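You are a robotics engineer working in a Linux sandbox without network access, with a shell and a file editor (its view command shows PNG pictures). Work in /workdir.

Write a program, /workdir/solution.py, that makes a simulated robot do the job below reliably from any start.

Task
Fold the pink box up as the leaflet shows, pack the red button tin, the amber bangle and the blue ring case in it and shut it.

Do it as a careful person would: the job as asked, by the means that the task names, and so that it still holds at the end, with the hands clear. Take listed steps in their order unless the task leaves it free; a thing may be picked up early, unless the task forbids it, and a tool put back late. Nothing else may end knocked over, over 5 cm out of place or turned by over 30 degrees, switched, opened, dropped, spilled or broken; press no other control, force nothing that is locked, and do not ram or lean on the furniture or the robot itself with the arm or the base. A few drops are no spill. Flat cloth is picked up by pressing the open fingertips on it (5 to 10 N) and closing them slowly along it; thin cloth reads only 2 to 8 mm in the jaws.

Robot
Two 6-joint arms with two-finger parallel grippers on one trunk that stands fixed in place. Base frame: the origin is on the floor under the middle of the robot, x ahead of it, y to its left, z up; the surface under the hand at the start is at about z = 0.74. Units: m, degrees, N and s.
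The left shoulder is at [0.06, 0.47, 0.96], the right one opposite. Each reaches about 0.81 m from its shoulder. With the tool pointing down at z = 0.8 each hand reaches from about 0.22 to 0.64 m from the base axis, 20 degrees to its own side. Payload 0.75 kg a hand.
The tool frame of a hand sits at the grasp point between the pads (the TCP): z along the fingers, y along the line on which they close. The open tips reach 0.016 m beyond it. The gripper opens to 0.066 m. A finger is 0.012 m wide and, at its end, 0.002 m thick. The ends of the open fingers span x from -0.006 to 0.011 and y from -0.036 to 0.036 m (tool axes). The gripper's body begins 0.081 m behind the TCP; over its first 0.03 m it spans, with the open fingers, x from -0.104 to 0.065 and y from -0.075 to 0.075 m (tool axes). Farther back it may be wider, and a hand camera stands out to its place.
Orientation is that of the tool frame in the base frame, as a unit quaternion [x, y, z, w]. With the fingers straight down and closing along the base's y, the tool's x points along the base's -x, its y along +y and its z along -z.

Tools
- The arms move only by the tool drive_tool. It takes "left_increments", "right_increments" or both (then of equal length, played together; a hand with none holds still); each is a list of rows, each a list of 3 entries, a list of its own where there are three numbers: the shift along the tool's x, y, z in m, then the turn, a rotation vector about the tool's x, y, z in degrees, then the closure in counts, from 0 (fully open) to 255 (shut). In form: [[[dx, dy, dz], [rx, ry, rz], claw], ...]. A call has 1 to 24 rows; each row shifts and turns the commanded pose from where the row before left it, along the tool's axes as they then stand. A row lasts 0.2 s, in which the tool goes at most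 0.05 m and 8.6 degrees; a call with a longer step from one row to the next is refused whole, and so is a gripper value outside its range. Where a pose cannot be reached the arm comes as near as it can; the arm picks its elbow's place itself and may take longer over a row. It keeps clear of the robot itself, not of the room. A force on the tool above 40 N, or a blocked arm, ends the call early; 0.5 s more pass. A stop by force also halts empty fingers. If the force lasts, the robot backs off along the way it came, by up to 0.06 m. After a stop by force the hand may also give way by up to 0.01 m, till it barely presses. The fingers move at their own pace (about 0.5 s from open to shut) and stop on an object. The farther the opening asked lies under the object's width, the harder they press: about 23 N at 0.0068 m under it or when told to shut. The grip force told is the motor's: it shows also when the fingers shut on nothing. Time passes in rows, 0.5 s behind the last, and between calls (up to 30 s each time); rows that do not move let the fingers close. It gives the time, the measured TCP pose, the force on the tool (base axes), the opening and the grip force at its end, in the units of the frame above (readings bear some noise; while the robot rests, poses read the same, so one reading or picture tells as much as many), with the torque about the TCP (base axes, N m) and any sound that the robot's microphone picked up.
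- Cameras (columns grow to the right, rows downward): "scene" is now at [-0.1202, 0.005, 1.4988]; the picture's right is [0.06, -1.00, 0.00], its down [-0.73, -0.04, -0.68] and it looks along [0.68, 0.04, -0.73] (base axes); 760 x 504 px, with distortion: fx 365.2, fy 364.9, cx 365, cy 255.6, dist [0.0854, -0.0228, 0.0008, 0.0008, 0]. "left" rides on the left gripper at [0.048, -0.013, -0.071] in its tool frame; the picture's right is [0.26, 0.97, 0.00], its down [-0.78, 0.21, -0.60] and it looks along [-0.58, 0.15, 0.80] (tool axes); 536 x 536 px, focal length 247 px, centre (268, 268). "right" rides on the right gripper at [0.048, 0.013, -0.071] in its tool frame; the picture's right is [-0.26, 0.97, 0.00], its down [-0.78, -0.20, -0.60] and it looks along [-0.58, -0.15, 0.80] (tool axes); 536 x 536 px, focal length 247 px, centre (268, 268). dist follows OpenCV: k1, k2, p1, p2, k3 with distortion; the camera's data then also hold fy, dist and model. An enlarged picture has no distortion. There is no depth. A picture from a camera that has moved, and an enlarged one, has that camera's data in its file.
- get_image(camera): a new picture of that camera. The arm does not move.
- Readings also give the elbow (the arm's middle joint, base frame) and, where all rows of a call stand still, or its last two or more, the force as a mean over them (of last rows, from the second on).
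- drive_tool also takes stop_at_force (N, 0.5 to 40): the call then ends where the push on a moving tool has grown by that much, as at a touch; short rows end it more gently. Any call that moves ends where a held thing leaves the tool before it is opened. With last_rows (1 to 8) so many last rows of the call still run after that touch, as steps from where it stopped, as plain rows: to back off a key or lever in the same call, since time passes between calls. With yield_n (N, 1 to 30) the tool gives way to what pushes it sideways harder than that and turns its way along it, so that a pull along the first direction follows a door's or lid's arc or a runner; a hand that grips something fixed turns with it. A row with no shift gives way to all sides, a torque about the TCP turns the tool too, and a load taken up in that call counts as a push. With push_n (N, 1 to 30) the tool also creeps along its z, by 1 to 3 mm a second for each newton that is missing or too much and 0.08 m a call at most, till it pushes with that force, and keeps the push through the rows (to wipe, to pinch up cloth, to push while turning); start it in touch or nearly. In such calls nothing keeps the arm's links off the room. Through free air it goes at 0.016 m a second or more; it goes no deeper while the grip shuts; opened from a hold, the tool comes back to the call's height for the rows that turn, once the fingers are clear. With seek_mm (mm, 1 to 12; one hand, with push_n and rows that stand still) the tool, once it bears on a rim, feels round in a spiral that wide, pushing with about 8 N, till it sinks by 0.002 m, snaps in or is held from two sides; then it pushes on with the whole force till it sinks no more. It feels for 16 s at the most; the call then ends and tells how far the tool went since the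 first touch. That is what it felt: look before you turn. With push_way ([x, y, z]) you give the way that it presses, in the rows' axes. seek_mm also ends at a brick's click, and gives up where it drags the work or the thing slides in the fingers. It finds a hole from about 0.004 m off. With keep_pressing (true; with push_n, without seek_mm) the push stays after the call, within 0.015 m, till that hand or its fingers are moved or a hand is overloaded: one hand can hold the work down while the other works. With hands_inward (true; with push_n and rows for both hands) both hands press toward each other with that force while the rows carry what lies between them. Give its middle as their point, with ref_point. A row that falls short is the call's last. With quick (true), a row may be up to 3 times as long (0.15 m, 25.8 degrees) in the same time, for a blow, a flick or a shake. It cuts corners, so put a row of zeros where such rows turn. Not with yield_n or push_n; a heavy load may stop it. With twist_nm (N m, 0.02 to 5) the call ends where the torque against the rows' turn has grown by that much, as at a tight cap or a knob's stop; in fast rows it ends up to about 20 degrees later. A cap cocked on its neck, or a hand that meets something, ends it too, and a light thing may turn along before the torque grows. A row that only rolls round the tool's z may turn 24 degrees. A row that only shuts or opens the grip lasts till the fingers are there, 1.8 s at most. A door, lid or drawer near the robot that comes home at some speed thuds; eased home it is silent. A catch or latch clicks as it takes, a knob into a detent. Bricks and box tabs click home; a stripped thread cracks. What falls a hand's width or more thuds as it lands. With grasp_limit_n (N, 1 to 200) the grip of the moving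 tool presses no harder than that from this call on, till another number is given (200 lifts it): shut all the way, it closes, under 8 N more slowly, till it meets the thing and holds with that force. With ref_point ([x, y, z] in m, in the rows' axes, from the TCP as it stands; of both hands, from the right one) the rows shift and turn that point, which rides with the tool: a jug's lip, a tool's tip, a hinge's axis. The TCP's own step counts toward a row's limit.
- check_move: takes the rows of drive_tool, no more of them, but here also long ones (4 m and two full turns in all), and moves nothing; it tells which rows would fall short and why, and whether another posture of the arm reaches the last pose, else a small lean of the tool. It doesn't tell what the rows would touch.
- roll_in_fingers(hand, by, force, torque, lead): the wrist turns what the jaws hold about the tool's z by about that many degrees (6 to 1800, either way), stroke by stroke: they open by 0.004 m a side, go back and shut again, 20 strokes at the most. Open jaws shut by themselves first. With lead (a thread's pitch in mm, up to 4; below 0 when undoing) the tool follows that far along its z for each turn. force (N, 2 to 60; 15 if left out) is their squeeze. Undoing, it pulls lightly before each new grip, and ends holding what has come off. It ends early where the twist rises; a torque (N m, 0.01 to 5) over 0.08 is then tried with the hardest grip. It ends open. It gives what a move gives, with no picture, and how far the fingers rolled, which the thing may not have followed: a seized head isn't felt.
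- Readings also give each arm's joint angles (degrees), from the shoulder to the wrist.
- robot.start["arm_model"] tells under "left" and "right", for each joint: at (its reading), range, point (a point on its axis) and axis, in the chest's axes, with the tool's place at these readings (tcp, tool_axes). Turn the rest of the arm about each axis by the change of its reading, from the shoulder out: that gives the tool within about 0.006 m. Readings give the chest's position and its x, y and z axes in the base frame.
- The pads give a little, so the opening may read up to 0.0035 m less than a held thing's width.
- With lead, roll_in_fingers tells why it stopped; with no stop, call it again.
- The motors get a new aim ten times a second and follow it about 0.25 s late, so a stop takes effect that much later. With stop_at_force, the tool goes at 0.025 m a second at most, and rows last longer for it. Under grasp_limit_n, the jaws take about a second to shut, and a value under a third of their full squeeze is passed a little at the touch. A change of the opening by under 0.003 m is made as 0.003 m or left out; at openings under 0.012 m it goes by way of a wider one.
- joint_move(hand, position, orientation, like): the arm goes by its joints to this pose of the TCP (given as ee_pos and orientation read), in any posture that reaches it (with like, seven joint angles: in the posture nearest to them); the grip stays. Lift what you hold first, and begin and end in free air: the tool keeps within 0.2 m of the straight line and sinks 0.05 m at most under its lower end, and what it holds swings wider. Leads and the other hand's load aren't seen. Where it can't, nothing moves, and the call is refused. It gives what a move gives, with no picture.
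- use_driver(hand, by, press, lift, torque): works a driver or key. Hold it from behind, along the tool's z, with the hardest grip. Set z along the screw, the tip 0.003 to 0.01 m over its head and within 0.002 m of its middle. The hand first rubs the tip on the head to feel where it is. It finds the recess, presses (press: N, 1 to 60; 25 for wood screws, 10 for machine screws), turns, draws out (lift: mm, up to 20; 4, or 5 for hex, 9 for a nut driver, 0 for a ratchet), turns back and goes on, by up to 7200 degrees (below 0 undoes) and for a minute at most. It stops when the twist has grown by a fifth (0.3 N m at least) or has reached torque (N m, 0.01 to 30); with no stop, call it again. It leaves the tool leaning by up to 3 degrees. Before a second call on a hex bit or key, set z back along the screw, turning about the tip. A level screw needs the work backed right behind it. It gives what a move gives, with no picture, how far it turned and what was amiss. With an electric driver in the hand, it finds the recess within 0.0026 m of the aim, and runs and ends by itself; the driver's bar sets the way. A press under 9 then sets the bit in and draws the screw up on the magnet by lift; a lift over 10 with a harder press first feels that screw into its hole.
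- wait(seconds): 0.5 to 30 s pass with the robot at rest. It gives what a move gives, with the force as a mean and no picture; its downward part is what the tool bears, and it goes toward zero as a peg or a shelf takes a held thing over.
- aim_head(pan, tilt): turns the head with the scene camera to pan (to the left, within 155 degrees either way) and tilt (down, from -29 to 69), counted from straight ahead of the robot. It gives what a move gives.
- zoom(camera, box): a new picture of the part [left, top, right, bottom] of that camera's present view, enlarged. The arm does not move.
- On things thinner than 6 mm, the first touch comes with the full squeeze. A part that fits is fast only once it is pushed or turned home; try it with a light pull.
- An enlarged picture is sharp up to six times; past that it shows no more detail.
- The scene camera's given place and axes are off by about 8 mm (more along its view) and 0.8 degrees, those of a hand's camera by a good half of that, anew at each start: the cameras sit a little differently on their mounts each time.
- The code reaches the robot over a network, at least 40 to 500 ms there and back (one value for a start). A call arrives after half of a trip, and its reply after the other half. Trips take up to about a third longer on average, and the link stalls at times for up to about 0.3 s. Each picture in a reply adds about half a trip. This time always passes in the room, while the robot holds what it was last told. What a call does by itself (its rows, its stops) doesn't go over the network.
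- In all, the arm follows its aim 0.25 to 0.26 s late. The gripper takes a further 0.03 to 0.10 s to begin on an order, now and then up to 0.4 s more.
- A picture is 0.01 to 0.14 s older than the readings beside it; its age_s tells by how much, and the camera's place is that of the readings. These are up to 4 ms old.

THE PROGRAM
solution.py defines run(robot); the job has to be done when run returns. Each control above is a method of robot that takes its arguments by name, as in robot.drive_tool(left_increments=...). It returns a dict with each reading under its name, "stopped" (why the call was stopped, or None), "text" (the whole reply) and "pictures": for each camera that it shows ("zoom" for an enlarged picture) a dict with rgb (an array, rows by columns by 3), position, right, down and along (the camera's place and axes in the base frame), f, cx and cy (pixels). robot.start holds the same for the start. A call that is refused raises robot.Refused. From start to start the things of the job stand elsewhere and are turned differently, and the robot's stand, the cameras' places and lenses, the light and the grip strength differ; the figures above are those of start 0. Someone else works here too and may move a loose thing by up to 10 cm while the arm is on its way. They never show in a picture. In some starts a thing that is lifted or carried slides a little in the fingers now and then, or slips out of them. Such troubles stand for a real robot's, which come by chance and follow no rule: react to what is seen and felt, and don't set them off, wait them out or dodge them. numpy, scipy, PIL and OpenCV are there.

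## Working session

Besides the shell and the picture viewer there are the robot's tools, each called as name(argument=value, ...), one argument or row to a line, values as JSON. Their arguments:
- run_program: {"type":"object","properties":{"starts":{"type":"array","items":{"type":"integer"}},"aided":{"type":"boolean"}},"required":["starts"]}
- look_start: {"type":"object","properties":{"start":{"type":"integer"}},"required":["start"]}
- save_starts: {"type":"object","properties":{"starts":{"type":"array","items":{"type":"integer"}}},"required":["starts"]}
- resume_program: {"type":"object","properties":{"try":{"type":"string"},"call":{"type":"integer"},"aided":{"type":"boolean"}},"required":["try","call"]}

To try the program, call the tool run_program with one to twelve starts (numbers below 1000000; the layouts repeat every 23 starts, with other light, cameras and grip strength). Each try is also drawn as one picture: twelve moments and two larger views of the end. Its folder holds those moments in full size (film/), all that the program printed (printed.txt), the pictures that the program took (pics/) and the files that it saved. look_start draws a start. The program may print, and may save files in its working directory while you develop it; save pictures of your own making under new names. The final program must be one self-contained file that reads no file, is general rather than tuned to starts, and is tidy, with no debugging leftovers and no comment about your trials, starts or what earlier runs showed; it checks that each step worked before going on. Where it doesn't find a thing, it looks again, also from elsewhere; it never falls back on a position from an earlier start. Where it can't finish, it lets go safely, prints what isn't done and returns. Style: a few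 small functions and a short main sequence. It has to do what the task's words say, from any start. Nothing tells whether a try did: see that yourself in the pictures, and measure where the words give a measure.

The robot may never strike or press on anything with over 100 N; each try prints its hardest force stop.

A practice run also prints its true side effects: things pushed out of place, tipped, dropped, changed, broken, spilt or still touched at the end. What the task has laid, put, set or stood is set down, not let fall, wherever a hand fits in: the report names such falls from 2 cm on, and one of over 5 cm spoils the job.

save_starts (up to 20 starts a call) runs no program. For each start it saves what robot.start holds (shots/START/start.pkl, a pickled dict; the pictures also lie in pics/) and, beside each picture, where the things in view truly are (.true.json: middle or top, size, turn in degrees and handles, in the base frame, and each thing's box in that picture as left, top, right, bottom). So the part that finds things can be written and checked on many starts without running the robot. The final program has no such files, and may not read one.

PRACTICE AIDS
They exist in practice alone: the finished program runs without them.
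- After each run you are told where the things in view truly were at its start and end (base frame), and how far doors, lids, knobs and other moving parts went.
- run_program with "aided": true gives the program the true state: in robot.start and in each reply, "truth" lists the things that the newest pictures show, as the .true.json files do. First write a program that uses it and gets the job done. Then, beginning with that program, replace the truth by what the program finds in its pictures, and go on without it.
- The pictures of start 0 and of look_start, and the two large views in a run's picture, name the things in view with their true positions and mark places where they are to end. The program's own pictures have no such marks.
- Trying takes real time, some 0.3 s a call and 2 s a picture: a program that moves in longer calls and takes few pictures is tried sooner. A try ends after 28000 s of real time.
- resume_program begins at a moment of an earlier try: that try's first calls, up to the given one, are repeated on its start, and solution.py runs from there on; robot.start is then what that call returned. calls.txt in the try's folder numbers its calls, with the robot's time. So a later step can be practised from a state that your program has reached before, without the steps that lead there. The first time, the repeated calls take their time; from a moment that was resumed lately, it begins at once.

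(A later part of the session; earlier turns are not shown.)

```bash
cd /workdir && wc -l src/*.py dev/*.py && cat src/a_geometry.py src/b_vision.py
```

```text
  264 src/a_geometry.py
  227 src/b_vision.py
   78 src/c_belief.py
  266 src/d_rig.py
  280 src/e_fold.py
  120 src/f_front.py
   99 src/g_lid.py
  138 src/h_things.py
   35 src/i_main.py
   54 dev/debug.py
   26 dev/env.py
   37 dev/fitgeo.py
   28 dev/geo.py
   19 dev/kin.py
   17 dev/mont.py
   19 dev/rect.py
   10 dev/refit.py
    6 dev/sub.py
   15 dev/t1.py
   12 dev/t10.py
    9 dev/t11.py
    9 dev/t12.py
    3 dev/t13.py
   48 dev/t2.py
   12 dev/t3.py
    9 dev/t4.py
   19 dev/t5.py
   12 dev/t6.py
   11 dev/t7.py
   13 dev/t8.py
   17 dev/t9.py
   22 dev/trial.py
 1934 total
"""Fold the pink mailer box, pack the three things in it and shut it."""
from contextlib import suppress
from itertools import product
from typing import NamedTuple

import cv2
import numpy as np
from scipy.optimize import least_squares
from scipy.spatial import cKDTree
from scipy.spatial.transform import Rotation

# ---------------------------------------------------------------- geometry
# A pose is a pair (position, rotation matrix).

X, Y, Z = np.eye(3)
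TABLE = 0.74
HANDS = ("left", "right")
OTHER = {"left": "right", "right": "left"}


def unit(v):
    v = np.asarray(v, float)
    return v / np.linalg.norm(v)


def expm(w):
    return cv2.Rodrigues(np.array(w, float))[0]


def logm(R):
    return Rotation.from_matrix(R).as_rotvec()


def rot(axis, degrees):
    return expm(unit(axis) * np.radians(degrees))


def comp(A, B):
    return A[0] + A[1] @ B[0], A[1] @ B[1]


def inv(A):
    return -A[1].T @ A[0], A[1].T


def put(A, points):
    return np.asarray(points, float) @ A[1].T + A[0]


def nudge(A, x):
    """The pose shifted and turned by x along its own axes."""
    return comp(A, (x[:3], expm(x[3:6])))


def change(A, B):
    p, R = comp(inv(A), B)
    return np.r_[p, logm(R)]


def frame(z, y):
    z = unit(z)
    y = unit(np.asarray(y, float) - z * np.dot(y, z))
    return np.column_stack([np.cross(y, z), y, z])


def aim(lean, toward, closing):
    """Tool axes: leaning `lean` degrees, tips toward the azimuth `toward`; upright, y lies at the azimuth `closing`."""
    return rot(rot(Z, toward) @ -Y, lean) @ frame(-Z, rot(Z, closing) @ X)


def mm(*values):
    return np.array(values, float) / 1000


# ---------------------------------------------------------------- the arms

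UPPER, FORE, WRIST = 0.3058, 0.3, 0.1998
LOW = np.array([-175, -104, 2, -125, 10, -175])
HIGH = np.array([175, 70, 178, 125, 126, 175])
STIFFNESS = np.array([63, 270, 220, 25, 45, 10])
SAG = np.array([0, 2.15, 1.85, 2.6, 0, 0])
TOOL_AXES = np.array([[0, 0, 1.0], [0, 1, 0], [-1, 0, 0]])
OPEN = 0.066


def shoulder(hand):
    return np.array([0.06, 0.47 if hand == "left" else -0.47, 0.96])


def chain(hand, q):
    """The joints' axes, a point on each, and the tool's pose."""
    s = 1 if hand == "right" else -1
    links = (shoulder(hand), 0 * X, 0.0595 * X + 0.3 * Z, FORE * X, 0 * X, 0 * X)
    p, R, axes, points = np.zeros(3), np.eye(3), [], []
    for axis, link, angle in zip((s * Z, Y, Y, s * X, Y, s * X), links, q - np.array([0, 0, 90, 0, 0, 0])):
        p = p + R @ link
        axes.append(R @ axis)
        points.append(p)
        R = R @ expm(axis * np.radians(angle))
    return np.array(axes), np.array(points), (p + WRIST * R[:, 0], R @ TOOL_AXES)


def joints_for(hand, pose, like=None):
    """Elbow-up joint angles for a pose (nearest to `like`), and the reach that is left."""
    s = 1 if hand == "right" else -1
    w = pose[0] - WRIST * pose[1][:, 2] - shoulder(hand)
    heading, out, far = np.arctan2(w[1], w[0]), np.hypot(w[0], w[1]), np.linalg.norm(w)
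    up = np.arctan2(w[2], out) + np.arccos(min(1, (UPPER**2 + far**2 - FORE**2) / (2 * UPPER * far)))
    fore = np.arctan2(w[2] - UPPER * np.sin(up), out - UPPER * np.cos(up))
    M = (expm(Z * heading) @ expm(-Y * fore)).T @ pose[1] @ TOOL_AXES.T
    q2 = 78.78 - np.degrees(up)
    options = []
    for k in (1, -1):
        wrist = np.degrees([s * np.arctan2(k * M[1, 0], -k * M[2, 0]), k * np.arccos(np.clip(M[0, 0], -1, 1)),
                            s * np.arctan2(k * M[0, 1], k * M[0, 2])])
        q = np.r_[s * np.degrees(heading), q2, 90 - np.degrees(fore) - q2, wrist]
        options.append(q if like is None else like + (q - like + 180) % 360 - 180)
    q = options[0] if like is None else min(options, key=lambda q: np.abs(q - like).sum())
    return q, UPPER + FORE - far


def comfort(hand, poses):
    """How far the arm stays from the ends of its joints' ranges and of its reach along these poses, in degrees or mm."""
    q, spare = joints_for(hand, poses[0])[0], []
    for pose in poses:
        q, reach = joints_for(hand, pose, q)
        spare.append(min((q - LOW).min(), (HIGH - q).min(), 1000 * reach - 5))
    return min(spare)


def pad(side, opening=OPEN):
    """The end of one finger's gripping face, in the tool's frame."""
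    return np.array([0.003, side * opening / 2, 0.016])


TIP = pad(0)


def finger(side, opening=OPEN, length=0.03):
    """The corners of a finger's wedge, from its end back."""
    return np.array([(x, side * y, 0.016 - b) for b in (0, length)
                     for x in (-0.0018 - 0.343 * b, 0.008 + 0.209 * b)
                     for y in (opening / 2 + 0.091 * b, opening / 2 + 0.0021 + 0.413 * b)])


def lowest(axes, opening=OPEN):
    """The lowest corner of the fingers' ends, in the tool's frame, when the tool has these axes."""
    corners = np.vstack([finger(side, opening)[:4] for side in (1, -1)])
    heights = corners @ axes[2]
    return corners[heights < heights.min() + 1e-4].mean(0)


# ---------------------------------------------------------------- the blank
# Box frame: origin under the middle of the floor, y toward the front wall, x toward the far side.


def blank():
    """Each panel's parent, a point on its crease, its way out from there and its outline."""
    def strip(half):
        return half + [(-x, y) for x, y in half[::-1]]

    panels = {
        "floor": (None, (0, 0), (0, 0), strip([(86.3, -75.7), (86.3, 75.4)])),
        "front": ("floor", (0, 75.4), (0, 1), strip([(86.3, 75.4), (86.3, 127.9)])),
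        "top": ("front", (0, 127.9), (0, 1), strip([(83.5, 127.9), (83.5, 133.8)])),
        "inner": ("top", (0, 133.8), (0, 1), strip([(83.3, 133.8), (80.4, 183.3), (65.6, 183.3), (62.2, 185.8),
                                                    (32.4, 185.8), (29.1, 183.3)])),
        "back": ("floor", (0, -75.7), (0, -1), strip([(86.3, -128.3), (86.3, -75.7)])),
        "lid": ("back", (0, -128.3), (0, -1), strip([(82.3, -270.5), (82.3, -128.3)])),
        "flap": ("lid", (0, -270.5), (0, -1), strip([(65.7, -314.3), (77.3, -270.5)])),
    }
    wall = [(86.3, -72.7), (138.2, -72.7), (138.2, 72.7), (86.3, 72.7)]
    ear = [(88.8, 72.7), (136.3, 72.7), (136.3, 111.4), (126.3, 131.3), (88.8, 131.3)]
    wing = [(82.3, -264.2), (126.6, -246.7), (126.6, -182.7), (118.3, -166), (109.2, -151.7), (100.2, -141.7),
            (91.1, -135.5), (82.3, -133.7)]
    for s, side in ((1, "far"), (-1, "near")):
        panels[side] = ("floor", (s * 86.3, 0), (s, 0), [(s * x, y) for x, y in wall][::s])
        panels[side + " wing"] = ("lid", (s * 82.3, 0), (s, 0), [(s * x, y) for x, y in wing][::s])
        for e, end in ((1, " front ear"), (-1, " back ear")):
            panels[side + end] = (side, (0, e * 72.7), (0, e), [(s * x, e * y) for x, y in ear][::s * e])
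    return {name: (parent, mm(*at, 0), np.array([*out, 0.0]), np.array([mm(*p, 0) for p in outline]))
            for name, (parent, at, out, outline) in panels.items()}


PANELS = blank()
CREASES = list(PANELS)[1:]


def panel_poses(angles):
    poses = {"floor": (0.001 * Z, np.eye(3))}
    for name in CREASES:
        parent, at, out, _ = PANELS[name]
        R = expm(np.array([out[1], -out[0], 0]) * np.radians(angles.get(name, 0)))
        poses[name] = comp(poses[parent], (at - R @ at, R))
    return poses


def rim(outline, gap=0.003):
    """Points along an outline, and its direction at each."""
    points, ways = [], []
    for a, b in zip(outline, np.roll(outline, -1, 0)):
        n = int(np.linalg.norm(b - a) / gap)
        points += [a + (b - a) * (i + 0.5) / n for i in range(n)]
        ways += [unit(b - a)] * n
    return np.array(points), np.array(ways)


RIMS = {name: rim(panel[3]) for name, panel in PANELS.items()}


def cut_edge(name):
    """The points of a panel's rim that lie on no crease."""
    creases = [PANELS[other][1:3] for other in CREASES if name in (other, PANELS[other][0])]
    points = RIMS[name][0]
    return points[np.all([abs((points - at) @ out) > 1e-4 for at, out in creases], 0)]


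CUTS = {name: cut_edge(name) for name in CREASES}


def card_points(angles):
    """Points along all the panels' rims, in the box frame."""
    return np.vstack([put(pose, RIMS[name][0]) for name, pose in panel_poses(angles).items()])


def hidden(eye, points, poses):
    """Which points lie behind a panel, seen from the eye."""
    behind = np.zeros(len(points), bool)
    for name, pose in poses.items():
        e, p, outline = put(inv(pose), eye), put(inv(pose), points), PANELS[name][3][:, :2]
        t = e[2] / (e[2] - p[:, 2:] + 1e-12)
        hit = e[:2] + t * (p[:, :2] - e[:2])
        behind |= ((t > 0) & (t < 0.996) & (hit > outline.min(0)) & (hit < outline.max(0))).all(1)
    return behind


def standing(place):
    """The pose of something that stands on the table at (x, y, yaw)."""
    return np.array([place[0], place[1], TABLE]), expm(Z * place[2])


# ---------------------------------------------------------------- the things to pack


class Thing(NamedTuple):
    name: str
    hues: tuple
    colour: float  # its least saturation
    fringe: float  # thinner patches of its colour are the edges of other things
    corners: np.ndarray
    square: bool
    width: float  # between the jaws
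    wide: float  # the opening that goes over it
    grip: np.ndarray  # where the fingertips go
    slot: np.ndarray  # its place in the box


def prism(radius, height, sides):
    return np.array([rot(Z, (i + 0.5) * 360 / sides) @ mm(radius, 0, z) for i in range(sides) for z in (0, height)])


THINGS = (Thing("amber bangle", (13, 38), 0.42, 0, prism(29, 18, 24), False, 0.004, 0.03, mm(0, 27, 6), mm(0, -32, 0)),
          Thing("red button tin", (-2, 13), 0.27, 0.012, prism(26, 19, 24), False, 0.052, OPEN, mm(0, 0, 6), mm(-43, 17, 0)),
          Thing("blue ring case", (208, 242), 0.27, 0.003, prism(31, 24, 4), True, 0.045, OPEN, mm(0, 0, 7), mm(43, 20, 0)))
# ---------------------------------------------------------------- pictures


class Picture:
    """One camera picture, with how pink and how bright each pixel is."""

    def __init__(self, data):
        self.data = data
        self.pose = (np.array(data["position"], float),
                     frame(data["along"], np.array(data["down"], float)))
        self.rgb = cv2.GaussianBlur(data["rgb"].astype(np.float32), (0, 0), 0.9)
        r, g, b = cv2.split(self.rgb)
        self.light = (r + g + b) / 3
        self.pink = np.where((r > g) & (b > 0.8 * g), (r + b - 2 * g) / (self.light + 12), 0).astype(np.float32)

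    def colours(self):
        """Hue, saturation and brightness, with the table's grey taken as white."""
        top, low = self.rgb.max(2), self.rgb.min(2)
        grey = (top - low < 0.2 * top) & (self.pink < 0.12) & (top > 0.5 * np.percentile(top, 90))
        return cv2.split(cv2.cvtColor(self.rgb / np.median(self.rgb[grey], 0), cv2.COLOR_RGB2HSV))

    def table_point(self, camera, pixel, height):
        c = self.data
        ray = camera[1] @ [(pixel[0] + 0.5 - c["cx"]) / c["f"], (pixel[1] + 0.5 - c["cy"]) / c["f"], 1]
        return camera[0] + ray * (TABLE + height - camera[0][2]) / min(ray[2], -0.01)

    def project(self, camera, points):
        c, d = self.data, (points - camera[0]) @ camera[1]
        x, y = (d[..., i] / np.maximum(d[..., 2], 0.01) for i in (0, 1))
        if c.get("dist") is not None:
            k1, k2, p1, p2, k3 = c["dist"]
            r2 = np.minimum(x * x + y * y, 2.5)
            g = 1 + k1 * r2 + k2 * r2**2 + k3 * r2**3
            x, y = x * g + 2 * p1 * x * y + p2 * (r2 + 2 * x * x), y * g + p1 * (r2 + 2 * y * y) + 2 * p2 * x * y
        return np.stack([c["f"] * x + c["cx"] - 0.5, c.get("fy", c["f"]) * y + c["cy"] - 0.5], -1)

    def silhouette(self, camera, angles):
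        mask = np.zeros(self.light.shape, np.uint8)
        for name, pose in panel_poses(angles).items():
            outline = put(pose, PANELS[name][3])
            if ((outline - camera[0]) @ camera[1][:, 2]).max() > 0.01:
                corners = np.clip(self.project(camera, outline), -8000, 8000)
                cv2.fillPoly(mask, [np.round(corners * 4).astype(np.int32)], 1, shift=2)
        return mask

    def levels(self, mask):
        """How pink the card and its surroundings are, and the light below which a pixel is the robot."""
        card = (mask > 0) & (self.pink > 0.2)
        if card.sum() < 200:
            return 0.35, 0.0, 50.0
        light = np.median(self.light[card])
        rest = (mask == 0) & (self.light > 0.45 * light) & (self.pink < 0.2)
        return np.median(self.pink[card]), np.median(self.pink[rest]) if rest.any() else 0.0, 0.36 * light


def sample(image, pixels):
    p = pixels.astype(np.float32).reshape(len(pixels), -1, 2)
    return cv2.remap(image, p[..., 0], p[..., 1], cv2.INTER_LINEAR).reshape(pixels.shape[:-1])


def card_edges(picture, camera, angles, reach):
    """For each panel: its rim points on the silhouette, the card's edge seen next to them and the normals."""
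    mask = picture.silhouette(camera, angles)
    card, rest, dark = picture.levels(mask)
    level, steps, found = (card + rest) / 2, np.arange(-reach - 5.0, reach + 6), {}
    for name, pose in panel_poses(angles).items():
        points, ways = RIMS[name]
        face = np.sign((camera[0] - put(pose, points[0])) @ pose[1][:, 2])
        points = points + 0.0009 * face * Z
        p = picture.project(camera, put(pose, points))
        d = picture.project(camera, put(pose, points + 1e-4 * ways)) - p
        n = face * np.stack([-d[:, 1], d[:, 0]], 1) / (np.linalg.norm(d, axis=1, keepdims=True) + 1e-12)
        ok = (p > 3).all(1) & (p < np.array(mask.shape[::-1]) - 4).all(1)
        ok &= (put(pose, points) - camera[0]) @ camera[1][:, 2] > 0.02
        ok &= ~sample(mask, p[:, None] + np.array([3, 6, 10])[:, None] * n[:, None]).any(1)
        if not ok.any():
            continue
        points, p, n = points[ok], p[ok], n[ok]
        lines = p[:, None] + steps[:, None] * n[:, None]
        pink, light, i = sample(picture.pink, lines), sample(picture.light, lines), np.arange(5, len(steps) - 6)
        on = pink > level
        edge = on[:, i - 4] & on[:, i - 2] & on[:, i] & ~on[:, i + 1] & ~on[:, i + 3] & ~on[:, i + 5]
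        edge &= (light[:, i - 3] > dark) & (light[:, i + 5] > dark) & (pink[:, i - 3] < card + 0.35)
        rows = np.flatnonzero(edge.any(1))
        if len(rows):
            j = i[np.where(edge[rows], abs(steps[i] + 0.5), 1e9).argmin(1)]
            shift = steps[j] + (pink[rows, j] - level) / (pink[rows, j] - pink[rows, j + 1])
            found[name] = points[rows], p[rows] + shift[:, None] * n[rows], n[rows]
    return found


def fit_card(picture, camera, angles, covariance, reaches):
    """Fit the camera's pose in the box frame and the fold angles: their change, its covariance, the points that agree."""
    prior, y = np.linalg.inv(covariance), np.zeros(len(covariance))

    def state(y):
        return nudge(camera, y), {name: angles[name] + np.degrees(a) for name, a in zip(CREASES, y[6:])}

    def misfit(y):
        at, folds = state(y)
        poses = panel_poses(folds)
        return np.concatenate([[]] + [((picture.project(at, put(poses[name], points)) - seen) * n).sum(1)
                                      for name, (points, seen, n) in found.items()])

    for reach in reaches:
        found, spread = card_edges(picture, *state(y), reach), max(0.5, reach / 4)
        e = misfit(y)
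        J = np.stack([(misfit(y + d) - e) / 1e-5 for d in 1e-5 * np.eye(len(y))], 1)
        for _ in range(3):
            weight = 1 / (1 + (e / spread) ** 2) / (3 * spread) ** 2
            information = J.T @ (J * weight[:, None]) + prior
            y = y - np.linalg.solve(information, J.T @ (weight * e) + prior @ y)
            e = misfit(y)
    return y, np.linalg.inv(information), int((abs(e) < 1.5).sum())


CELL = 0.004
PLAN = np.stack(np.meshgrid(np.arange(0.1, 0.9, CELL), np.arange(-0.7, 0.7, CELL), [TABLE], indexing="ij"), -1)[:, :, 0]


def find_card(picture, camera, angles, near):
    """Search the table for the outline of the box: its (x, y, yaw)."""
    evidence = np.where(picture.pink > 0.17, 1.0, np.where(picture.light > 0.55 * np.median(picture.light), -1, 0))
    seen, eye, found = sample(evidence, picture.project(camera, PLAN)), camera[0], []
    for yaw in np.radians(np.arange(-180, 180, 3)):
        shape = np.zeros((171, 171))
        for name, pose in panel_poses(angles).items():
            rays = put(comp(standing([*near, yaw]), pose), PANELS[name][3]) - eye
            cells = (eye[:2] + rays[:, :2] * (TABLE - eye[2]) / rays[:, 2:] - near) / CELL + 85
            cv2.fillPoly(shape, [np.round(cells[:, ::-1]).astype(np.int32)], 1)
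        score = cv2.filter2D(seen, -1, shape, borderType=cv2.BORDER_CONSTANT)
        found.append((score.max(), *PLAN[np.unravel_index(score.argmax(), score.shape)][:2], yaw))
    return np.array(max(found)[1:])


def find_folds(picture, camera, angles, choices):
    """Among some angles of some folds, those that best explain the card's outline and the cut edges seen on it."""
    card, rest, dark = picture.levels(picture.silhouette(camera, angles))
    scale = picture.data["f"] / np.linalg.norm(camera[0])
    pink = np.clip((picture.pink - rest) / (card - rest), 0, 1).astype(np.float32)
    size = 2 * int(0.002 * scale) + 3
    filled = cv2.morphologyEx(pink, cv2.MORPH_CLOSE, np.ones((size, size)))
    robot = cv2.morphologyEx((picture.light < dark) * (pink < 0.9) * 1.0, cv2.MORPH_OPEN, np.ones((size, size)))
    area, lines = (2 * filled - 1) * (1 - robot), cv2.GaussianBlur(filled - pink, (0, 0), 0.0007 * scale)

    def score(choice):
        folds = {**angles, **choice}
        poses = panel_poses(folds)
        cuts = np.vstack([put(poses[panel], CUTS[panel]) for panel in CUTS])
        cuts = picture.project(camera, cuts[~hidden(camera[0], cuts, poses)])
        return area[picture.silhouette(camera, folds) > 0].sum() + 2e-5 * scale**2 * sample(lines, cuts).sum()

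    return max((dict(zip(choices, values)) for values in product(*choices.values())), key=score)


def card_match(picture, camera, angles):
    """The share of the card that is seen where it should be, and the share of what is seen that strays beyond."""
    mask = picture.silhouette(camera, angles)
    card, rest, dark = picture.levels(mask)
    pink = (picture.pink > (card + rest) / 2) & (picture.light > dark)
    patches = cv2.connectedComponents(cv2.erode(pink.astype(np.uint8), np.ones((3, 3))))[1]
    joined = np.isin(patches, patches[mask > 0]) & (patches > 0)
    strays = joined & (cv2.dilate(mask, np.ones((9, 9))) == 0)
    return (pink & (mask > 0)).sum() / max(mask.sum(), 1), strays.sum() / max(joined.sum(), 1)


def find_thing(picture, camera, thing):
    """Where a thing stands, as (x, y, yaw, height), from the outline of its colour; None if no outline fits it."""
    def misfit(x):
        corners = picture.project(camera, put(standing(x), thing.corners) + x[3] * Z)
        return np.r_[((corners @ ways).max(0) + x[4] - seen) * pixel, x[3] / 3, x[4] * pixel / 2, x[2] / 1e5] * 1000

    hue, colour, light = picture.colours()
    mask = ((hue - thing.hues[0]) % 360 < thing.hues[1] - thing.hues[0]) & (colour > thing.colour) & (light > 0.22)
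    mask = cv2.medianBlur(mask.astype(np.uint8), 3)
    fringe = int(thing.fringe * picture.data["f"] * abs(camera[1][2, 2]) / (camera[0][2] - TABLE)) | 1
    for step, size in ((cv2.MORPH_CLOSE, fringe // 2 | 1), (cv2.MORPH_OPEN, fringe)):
        mask = cv2.morphologyEx(mask, step, cv2.getStructuringElement(cv2.MORPH_ELLIPSE, (size, size)))
    ways, fits = np.array([rot(Z, a)[:2, 0] for a in range(0, 360, 10)]).T, []
    patches = cv2.connectedComponents(cv2.dilate(mask, np.ones((9, 9))))[1] * mask
    for patch in np.flatnonzero(np.bincount(patches.ravel())[1:] > 40) + 1:
        hull = cv2.convexHull(np.argwhere(patches.T == patch).astype(np.int32))[:, 0]
        middle = picture.table_point(camera, hull.mean(0), 0.01)
        pixel, seen = (middle - camera[0]) @ camera[1][:, 2] / picture.data["f"], (hull @ ways).max(0)
        if 0.0008 < cv2.contourArea(hull) * pixel**2 < 0.006:
            fits += [least_squares(misfit, [*middle[:2], yaw, 0, 0], loss="soft_l1", x_scale=mm(1, 1, 50, 1, 1000))
                     for yaw in (0, 0.5, 1)]
    best = min(fits, key=lambda fit: fit.cost, default=None)
    return best.x[:4] if best and best.cost < 60 else None


def finger_edges(picture, camera, reach):
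    """The open fingers' outline in a hand camera: rows of two corners and a pixel seen between them."""
    rows, steps = [], np.arange(-reach - 3.0, reach + 4)
    for corners in (finger(1), finger(-1)):
        p = picture.project(camera, corners)
        hull = cv2.convexHull(p.astype(np.float32), returnPoints=False)[:, 0]
        for a, b in zip(hull, np.roll(hull, -1)):
            length = np.linalg.norm(p[b] - p[a])
            if min(a, b) > 3 or length < 8:
                continue
            d = (p[b] - p[a]) / length
            n = np.array([d[1], -d[0]]) * np.sign((p[a] - p.mean(0)) @ [d[1], -d[0]])
            starts = p[a] + np.arange(3, length - 2, 3)[:, None] * d
            for start, v in zip(starts, sample(picture.light, starts[:, None] + steps[:, None] * n)):
                j = ((v[2:] - v[:-2]) / (v[2:] + v[:-2] + 20))[2:-2].argmax() + 3
                if v[j + 3] > 1.6 * v[j - 3] + 10:
                    at = np.interp((v[j - 3] + v[j + 3]) / 2, np.maximum.accumulate(v[j - 3:j + 4]), steps[j - 3:j + 4])
                    rows.append((*corners[a], *corners[b], *(start + at * n)))
    return np.array(rows).reshape(-1, 8)


def find_mount(picture, told):
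    """Where a hand camera really sits on its tool, from the open fingers that it sees."""
    def misfit(x):
        a = picture.project(nudge(told, x), edges[:, :3])
        d, seen = picture.project(nudge(told, x), edges[:, 3:6]) - a, edges[:, 6:] - a
        e = (d[:, 0] * seen[:, 1] - d[:, 1] * seen[:, 0]) / np.linalg.norm(d, axis=1) / max(reach / 4, 0.5)
        return np.r_[np.sign(e) * np.sqrt(np.log1p(e**2)) / 2, x / mm(3, 3, 7, 4, 4, 4)]

    x = np.zeros(6)
    for reach in (30, 20, 12, 8, 5, 3):
        edges = finger_edges(picture, nudge(told, x), reach)
        x = least_squares(misfit, x, x_scale=0.001, max_nfev=8).x
    return nudge(told, x)
```

```bash
cd /workdir && cat src/c_belief.py src/d_rig.py
```

```text
# ---------------------------------------------------------------- what the robot believes


class Belief:
    """A Kalman filter over the arms' and cameras' errors, the box's pose and its fold angles."""

    JOINTS = {"left": slice(0, 6), "right": slice(6, 12)}
    SHIFT = {"left": slice(12, 15), "right": slice(15, 18)}
    CAMERA = {"left": slice(18, 24), "right": slice(24, 30), "scene": slice(30, 36)}
    BOX, FOLDS = slice(36, 39), slice(39, 39 + len(CREASES))

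    def __init__(self):
        arm, mount = np.radians([1, 1, 1.3, 3.5, 1.5, 3.5]), mm(0.7, 0.7, 0.7, 5, 5, 5)
        self.P = np.diag(np.r_[arm, arm, [0.001] * 6, mount, mount, mm(6, 6, 12, 14, 14, 14),
                               0.04, 0.04, 0.1, [0.002] * len(CREASES)] ** 2)
        self.x = np.zeros(len(self.P))
        self.mount = {}

    def box(self, x=None):
        return standing((self.x if x is None else x)[self.BOX])

    @property
    def angles(self):
        return dict(zip(CREASES, np.degrees(self.x[self.FOLDS])))

    def expect(self, name, degrees, doubt):
        """Start afresh on a fold angle."""
        i = self.FOLDS.start + CREASES.index(name)
        self.P[i], self.P[:, i] = 0, 0
        self.x[i], self.P[i, i] = np.radians(degrees), np.radians(doubt) ** 2

    @property
    def place(self):
        return self.x[self.BOX].copy()

    def trust_scene(self):
        """From now on take the scene camera's pose as known."""
        self.P[self.CAMERA["scene"]], self.P[:, self.CAMERA["scene"]] = 0, 0

    def doubt_box(self, metres):
        self.P[self.BOX, self.BOX] += np.diag(np.array([metres, metres, 6 * metres]) ** 2)

    def tool(self, hand, q, x=None):
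        """Where the tool is when its joints read so."""
        x = self.x if x is None else x
        p, R = chain(hand, q + np.degrees(x[self.JOINTS[hand]]))[2]
        return p + x[self.SHIFT[hand]], R

    def joints(self, hand, pose, like):
        """What the joints read when the tool is truly at a pose."""
        q = joints_for(hand, (pose[0] - self.x[self.SHIFT[hand]], pose[1]), like)[0]
        return q - np.degrees(self.x[self.JOINTS[hand]])

    def camera(self, name, picture, q=None, x=None):
        """The true pose of the camera that took a picture."""
        x = self.x if x is None else x
        pose = picture.pose if name == "scene" else comp(self.tool(name, q, x), self.mount[name])
        return nudge(pose, x[self.CAMERA[name]])

    def view(self, name, picture, q=None, x=None):
        """The same in the box frame."""
        return comp(inv(self.box(x)), self.camera(name, picture, q, x))

    def update(self, name, picture, q=None, reaches=(30, 20, 12, 8, 5, 3, 3), least=40):
        """Take in a picture of the box; tells how many edge points agree with the result."""
        now, steps = self.view(name, picture, q), np.eye(len(self.x))
        G = np.stack([change(now, self.view(name, picture, q, self.x + 1e-4 * d)) / 1e-4 for d in steps], 1)
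        G = np.vstack([G, steps[self.FOLDS]])
        slack = mm(0.5, 0.5, 0.5, 1, 1, 1) if name == "scene" else mm(0.8, 0.8, 0.8, 4, 4, 4)
        before = G @ self.P @ G.T + np.diag(np.r_[slack, [0.003] * len(CREASES)] ** 2)
        y, after, agree = fit_card(picture, now, self.angles, before, reaches)
        if agree >= least:
            gain = self.P @ G.T @ np.linalg.inv(before)
            self.x = self.x + gain @ y
            self.P = self.P - gain @ (before - after) @ gain.T
        return agree


# ---------------------------------------------------------------- driving the robot


class Trouble(Exception):
    """A step did not work."""


def read_pose(readings, hand):
    return np.array(readings[hand + "_ee_pos"], float), Rotation.from_quat(readings[hand + "_orientation"]).as_matrix()


def between(A, B, t):
    return A[0] + t * (B[0] - A[0]), A[1] @ expm(t * logm(A[1].T @ B[1]))


def rows_through(way):
    """The way, a list of poses with their openings, cut into steps that a row may take."""
    rows = way[:1]
    for (last, _), (pose, opening) in zip(way, way[1:]):
        d = change(last, pose)
        n = int(np.ceil(max(np.linalg.norm(d[:3]) / 0.049, np.degrees(np.linalg.norm(d[3:])) / 8.5, 1e-9)))
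        rows += [(between(last, pose, i / n), opening) for i in range(1, n + 1)]
    for i in range(len(rows) - 2, 0, -1):
        if abs(rows[i][1] - rows[i + 1][1]) < 0.0033:  # the gripper makes no smaller steps
            rows[i] = rows[i][0], rows[i + 1][1]
    return rows


def row(last, pose, opening):
    d = change(last, pose)
    return [d[:3].tolist(), np.degrees(d[3:]).tolist(), int(round(255 * (1 - np.clip(opening / OPEN, 0, 1))))]


class Arm:
    """What one arm was last asked for: a true pose, a push and the tool's point that gives it."""

    def __init__(self, pose):
        self.pose, self.push, self.point, self.command = pose, np.zeros(3), TIP, pose
        self.q, self.drag, self.trim, self.opening = None, np.zeros(6), np.zeros(6), OPEN
        self.lost = False


class Rig:
    """The robot, driven in true poses of the base frame."""

    def __init__(self, robot):
        self.robot, self.readings, self.belief, self.clicks = robot, dict(robot.start), Belief(), 0
        self.scene = Picture(robot.start["pictures"]["scene"])
        self.arms = {hand: Arm(read_pose(self.readings, hand)) for hand in HANDS}
        for hand, arm in self.arms.items():
            picture = Picture(robot.start["pictures"][hand])
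            self.belief.mount[hand] = find_mount(picture, comp(inv(arm.pose), picture.pose))
            self.anchor(hand)

    def call(self, control, **arguments):
        reply = getattr(self.robot, control)(**arguments)
        self.readings.update(reply)
        self.clicks += str(reply.get("heard")).count("click")
        return reply

    def joints(self, hand):
        told = np.delete(np.array(self.readings[hand + "_joint angles"], float), 2)
        return joints_for(hand, read_pose(self.readings, hand), told)[0]

    def tool(self, hand):
        return self.belief.tool(hand, self.joints(hand))

    def force(self, hand):
        return np.array(self.readings[hand + "_force"], float)

    def opening(self, hand):
        return self.readings[hand + "_opening"]

    def restart(self, hand, command):
        arm = self.arms[hand]
        arm.command, arm.pose, arm.q = command, self.tool(hand), self.joints(hand)
        arm.push, arm.drag, arm.trim, arm.lost = np.zeros(3), np.zeros(6), np.zeros(6), False

    def anchor(self, hand):
        """Send the arm to where it is, so that its commanded pose is known."""
        p, R = read_pose(self.readings, hand)
        self.call("joint_move", hand=hand, position=p.tolist(), orientation=Rotation.from_matrix(R).as_quat().tolist())
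        self.restart(hand, (p, R))

    def command(self, hand, pose, push, point):
        """The pose to command so that the tool comes to a true pose and its point pushes with that force."""
        arm = self.arms[hand]
        q = self.belief.joints(hand, pose, arm.q)
        axes, points, tool = chain(hand, q)
        levers = np.cross(axes, put(tool, point) - points)
        q = q + np.degrees(levers @ push / STIFFNESS)
        arm.drag = np.clip(arm.drag + (q - arm.q) / 0.08, -1, 1)
        arm.trim = arm.trim * np.exp(-abs(q - arm.q) / 10)
        arm.q, arm.pose, arm.push, arm.point = q, pose, push, point
        load = np.clip(1 + push[2] / 20, 0.3, 1)
        friction = np.array([0.1, -1.6 * levers[1, 2] * load, 0.42 * load, 0.15, 0.18, 0.18])
        return chain(hand, q + arm.drag * friction + SAG * levers[:, 2] + arm.trim)[2]

    def plan(self, hand, poses, push=(0, 0, 0), point=TIP, step=0.025, turn=7.0, openings=None):
        """The commands through these poses; `push` is one force to end with, or one for each pose."""
        arm, way = self.arms[hand], []
        for i, (pose, force) in enumerate(zip(poses, np.broadcast_to(np.array(push, float), (len(poses), 3)))):
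            pose = pose[0] + max(TABLE - 0.004 - put(pose, TIP)[2], 0) * Z, pose[1]
            start, before, d = arm.pose, arm.push, change(arm.pose, pose)
            width, wider = arm.opening, 0 if openings is None else openings[i] - arm.opening
            n = int(np.ceil(max(np.linalg.norm(d[:3]) / step, np.degrees(np.linalg.norm(d[3:])) / turn,
                                np.linalg.norm(force - before) / 4, abs(wider) / 0.0036, 1e-9)))
            way += [(self.command(hand, between(start, pose, t), before + t * (force - before), point),
                     width + (t - 1 / n) * wider) for t in np.arange(1, n + 1) / n]
            arm.opening += wider
        return way

    def drive(self, ways, rest=1, **options):
        """Play each hand's commands and rest for some rows; tells whether a held thing stayed in the fingers."""
        ways = {hand: [(self.arms[hand].command, None)] + way for hand, way in ways.items()}
        ways = {hand: rows_through(way + [(way[-1][0], self.arms[hand].opening)] * rest) for hand, way in ways.items()}
        count = max(map(len, ways.values()))
        for hand, way in ways.items():
            way += [(way[-1][0], self.arms[hand].opening)] * (count - len(way))
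        for i in range(0, count - 1, 24):
            rows = {hand + "_increments": [row(last, *now) for (last, _), now in zip(way[i:i + 24], way[i + 1:])]
                    for hand, way in ways.items()}
            reply = self.call("drive_tool", **options, **rows)
            if reply["stopped"]:
                for hand in HANDS:
                    self.restart(hand, read_pose(reply, hand))
                    self.arms[hand].lost = True
                if "left the tool" in reply["stopped"]:
                    return False
                raise Trouble("an arm met something")
            for hand in ways:
                self.arms[hand].lost |= hand + " hand out of reach" in reply["text"]
        for hand, way in ways.items():
            self.arms[hand].command = way[-1][0]
        return True

    def move(self, hand, poses, opening=None, push=(0, 0, 0), point=TIP, step=0.025, turn=7.0, openings=None,
             **options):
        if opening is not None:
            self.arms[hand].opening = opening
        return self.drive({hand: self.plan(hand, poses, push, point, step, turn, openings)}, **options)

    def grip(self, hand, opening, **options):
        return self.move(hand, [], opening, **options)

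    def shift(self, hand, by, opening=None, **options):
        p, R = self.arms[hand].pose
        return self.move(hand, [(p + by, R)], opening, **options)

    def travel(self, hand, pose, opening=None, height=0.11):
        """Rise, swing over by the joints and come down to a pose."""
        def raised(pose):
            return pose[0] + max(0, TABLE + height - put(pose, TIP)[2]) * Z, pose[1]

        arm = self.arms[hand]
        if arm.lost:
            self.move(hand, [raised(arm.pose)])
            self.anchor(hand)
        start, end = raised(arm.pose), raised(pose)
        a, b = joints_for(hand, start, arm.q)[0], joints_for(hand, end)[0]
        way = [chain(hand, a + t * (b - a))[2] for t in np.linspace(0, 1, int(abs(b - a).max() / 7) + 2)]
        way = [(between(start, end, t)[0], R) for t, (_, R) in zip(np.linspace(0, 1, len(way)), way)]
        return self.move(hand, way + [pose], opening, step=0.04, turn=8.0, rest=2)

    def park(self, hand):
        pose = np.array([0.27, 0.36 if hand == "left" else -0.44, 1.0]), aim(0, 0, 90)
        if np.linalg.norm(change(self.arms[hand].pose, pose)) > 0.001:
            self.travel(hand, pose, OPEN)

    def withdraw(self):
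        """Let go of everything and take both hands away."""
        for _ in range(3):
            with suppress(Trouble, self.robot.Refused):
                for hand, arm in self.arms.items():
                    if arm.pose[0][2] < TABLE + 0.2:
                        self.move(hand, [self.tool(hand)], rest=0)
                        self.grip(hand, min(self.opening(hand) + 0.012, OPEN), grasp_limit_n=200, rest=3)
                        self.shift(hand, -0.07 * arm.pose[1][:, 2])
                for hand in HANDS:
                    self.park(hand)
                return

    def settle(self, hand, poses, within=0.0008, point=TIP, **options):
        """Go through poses in free air and take out what the soft joints leave at the last."""
        arm = self.arms[hand]
        self.move(hand, poses, rest=2, **options)
        for _ in range(3):
            if np.linalg.norm(put(arm.pose, point) - put(self.tool(hand), point)) < within:
                break
            arm.trim, arm.q = arm.trim + np.clip(0.7 * (arm.q - self.joints(hand)), -0.5, 0.5), self.joints(hand)
            self.move(hand, [arm.pose])

    def at(self, point, axes, of=TIP):
        """The tool pose that puts its point `of` on a point of the box frame, with axes given in that frame."""
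        return comp(self.belief.box(), (np.asarray(point, float) - axes @ of, axes))

    def where(self, hand, point=TIP):
        """A point of the tool in the box frame."""
        return put(comp(inv(self.belief.box()), self.tool(hand)), point)

    def say(self, *a, **k):
        pass

    def picture(self, camera):
        return Picture(self.call("get_image", camera=camera)["pictures"][camera])

    def close_up(self, points):
        """An enlarged scene picture that holds these points."""
        p = self.scene.project(self.belief.camera("scene", self.scene), np.asarray(points))
        size = np.array(self.scene.light.shape[::-1], float)
        half = size * np.clip((np.ptp(p, axis=0) / size).max() * 1.15, 1 / 6, 0.99) / 2
        middle = np.clip((p.min(0) + p.max(0)) / 2, half, size - half)
        return Picture(self.call("zoom", camera="scene", box=[*(middle - half), *(middle + half)])["pictures"]["zoom"])

    def wide_view(self):
        return self.close_up(PLAN[::25, ::25].reshape(-1, 3))

    def look(self, hand):
        """Update the belief from a hand camera's picture of the box."""
        return self.belief.update(hand, self.picture(hand), self.joints(hand), (50, 40, 30, 20, 12, 8, 5, 3, 3))

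    def measure(self, folds):
        """Fit the box, and the folds given with their ranges, to a scene picture; tells whether it matches."""
        belief = self.belief
        swept = np.vstack([card_points({**belief.angles, **{name: ends[i] for name, ends in folds.items()}}) for i in (0, 1)])
        picture = self.close_up(put(belief.box(), swept))
        belief.doubt_box(0.01)
        for step, doubt, joint in ((6, 6, True), (2, 2, False)):
            for name in folds:
                choices = {fold: np.arange(folds[fold][0], folds[fold][1] + 1, step)
                           for fold in folds if fold == name or joint and fold == PANELS[name][0]}
                for fold, angle in find_folds(picture, belief.view("scene", picture), belief.angles, choices).items():
                    belief.expect(fold, angle, doubt)
            agree = belief.update("scene", picture, reaches=(40, 30, 20, 12, 8, 5, 3, 3))
        seen, stray = card_match(picture, belief.view("scene", picture), belief.angles)
        self.say(f"measured {agree} {seen:.2f} {stray:.3f}", picture=picture)
        return agree >= 60 and seen > 0.5 and stray < 0.04

    def search(self):
        picture = self.wide_view()
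        for _ in range(2):
            self.belief.x[Belief.BOX] = find_card(picture, self.belief.camera("scene", picture), self.belief.angles,
                                                  self.belief.place[:2])

    def survey(self, folds=None):
        """With both hands out of the way, see where the box is and how some of its folds stand."""
        for hand in HANDS:
            self.park(hand)
        for _ in range(3):
            if self.measure(folds or {}):
                return self.belief.angles
            self.search()
        raise Trouble("the box is not to be seen as it should be")

    def until(self, done, action, failure, tries=3):
        """Do something, again if need be, until a check shows that it is done."""
        for left in range(tries, -1, -1):
            try:
                if done():
                    return
                if left:
                    action()
            except (Trouble, self.robot.Refused) as trouble:
                self.say(f"TROUBLE {trouble}")
                self.withdraw()
        raise Trouble(failure)
```

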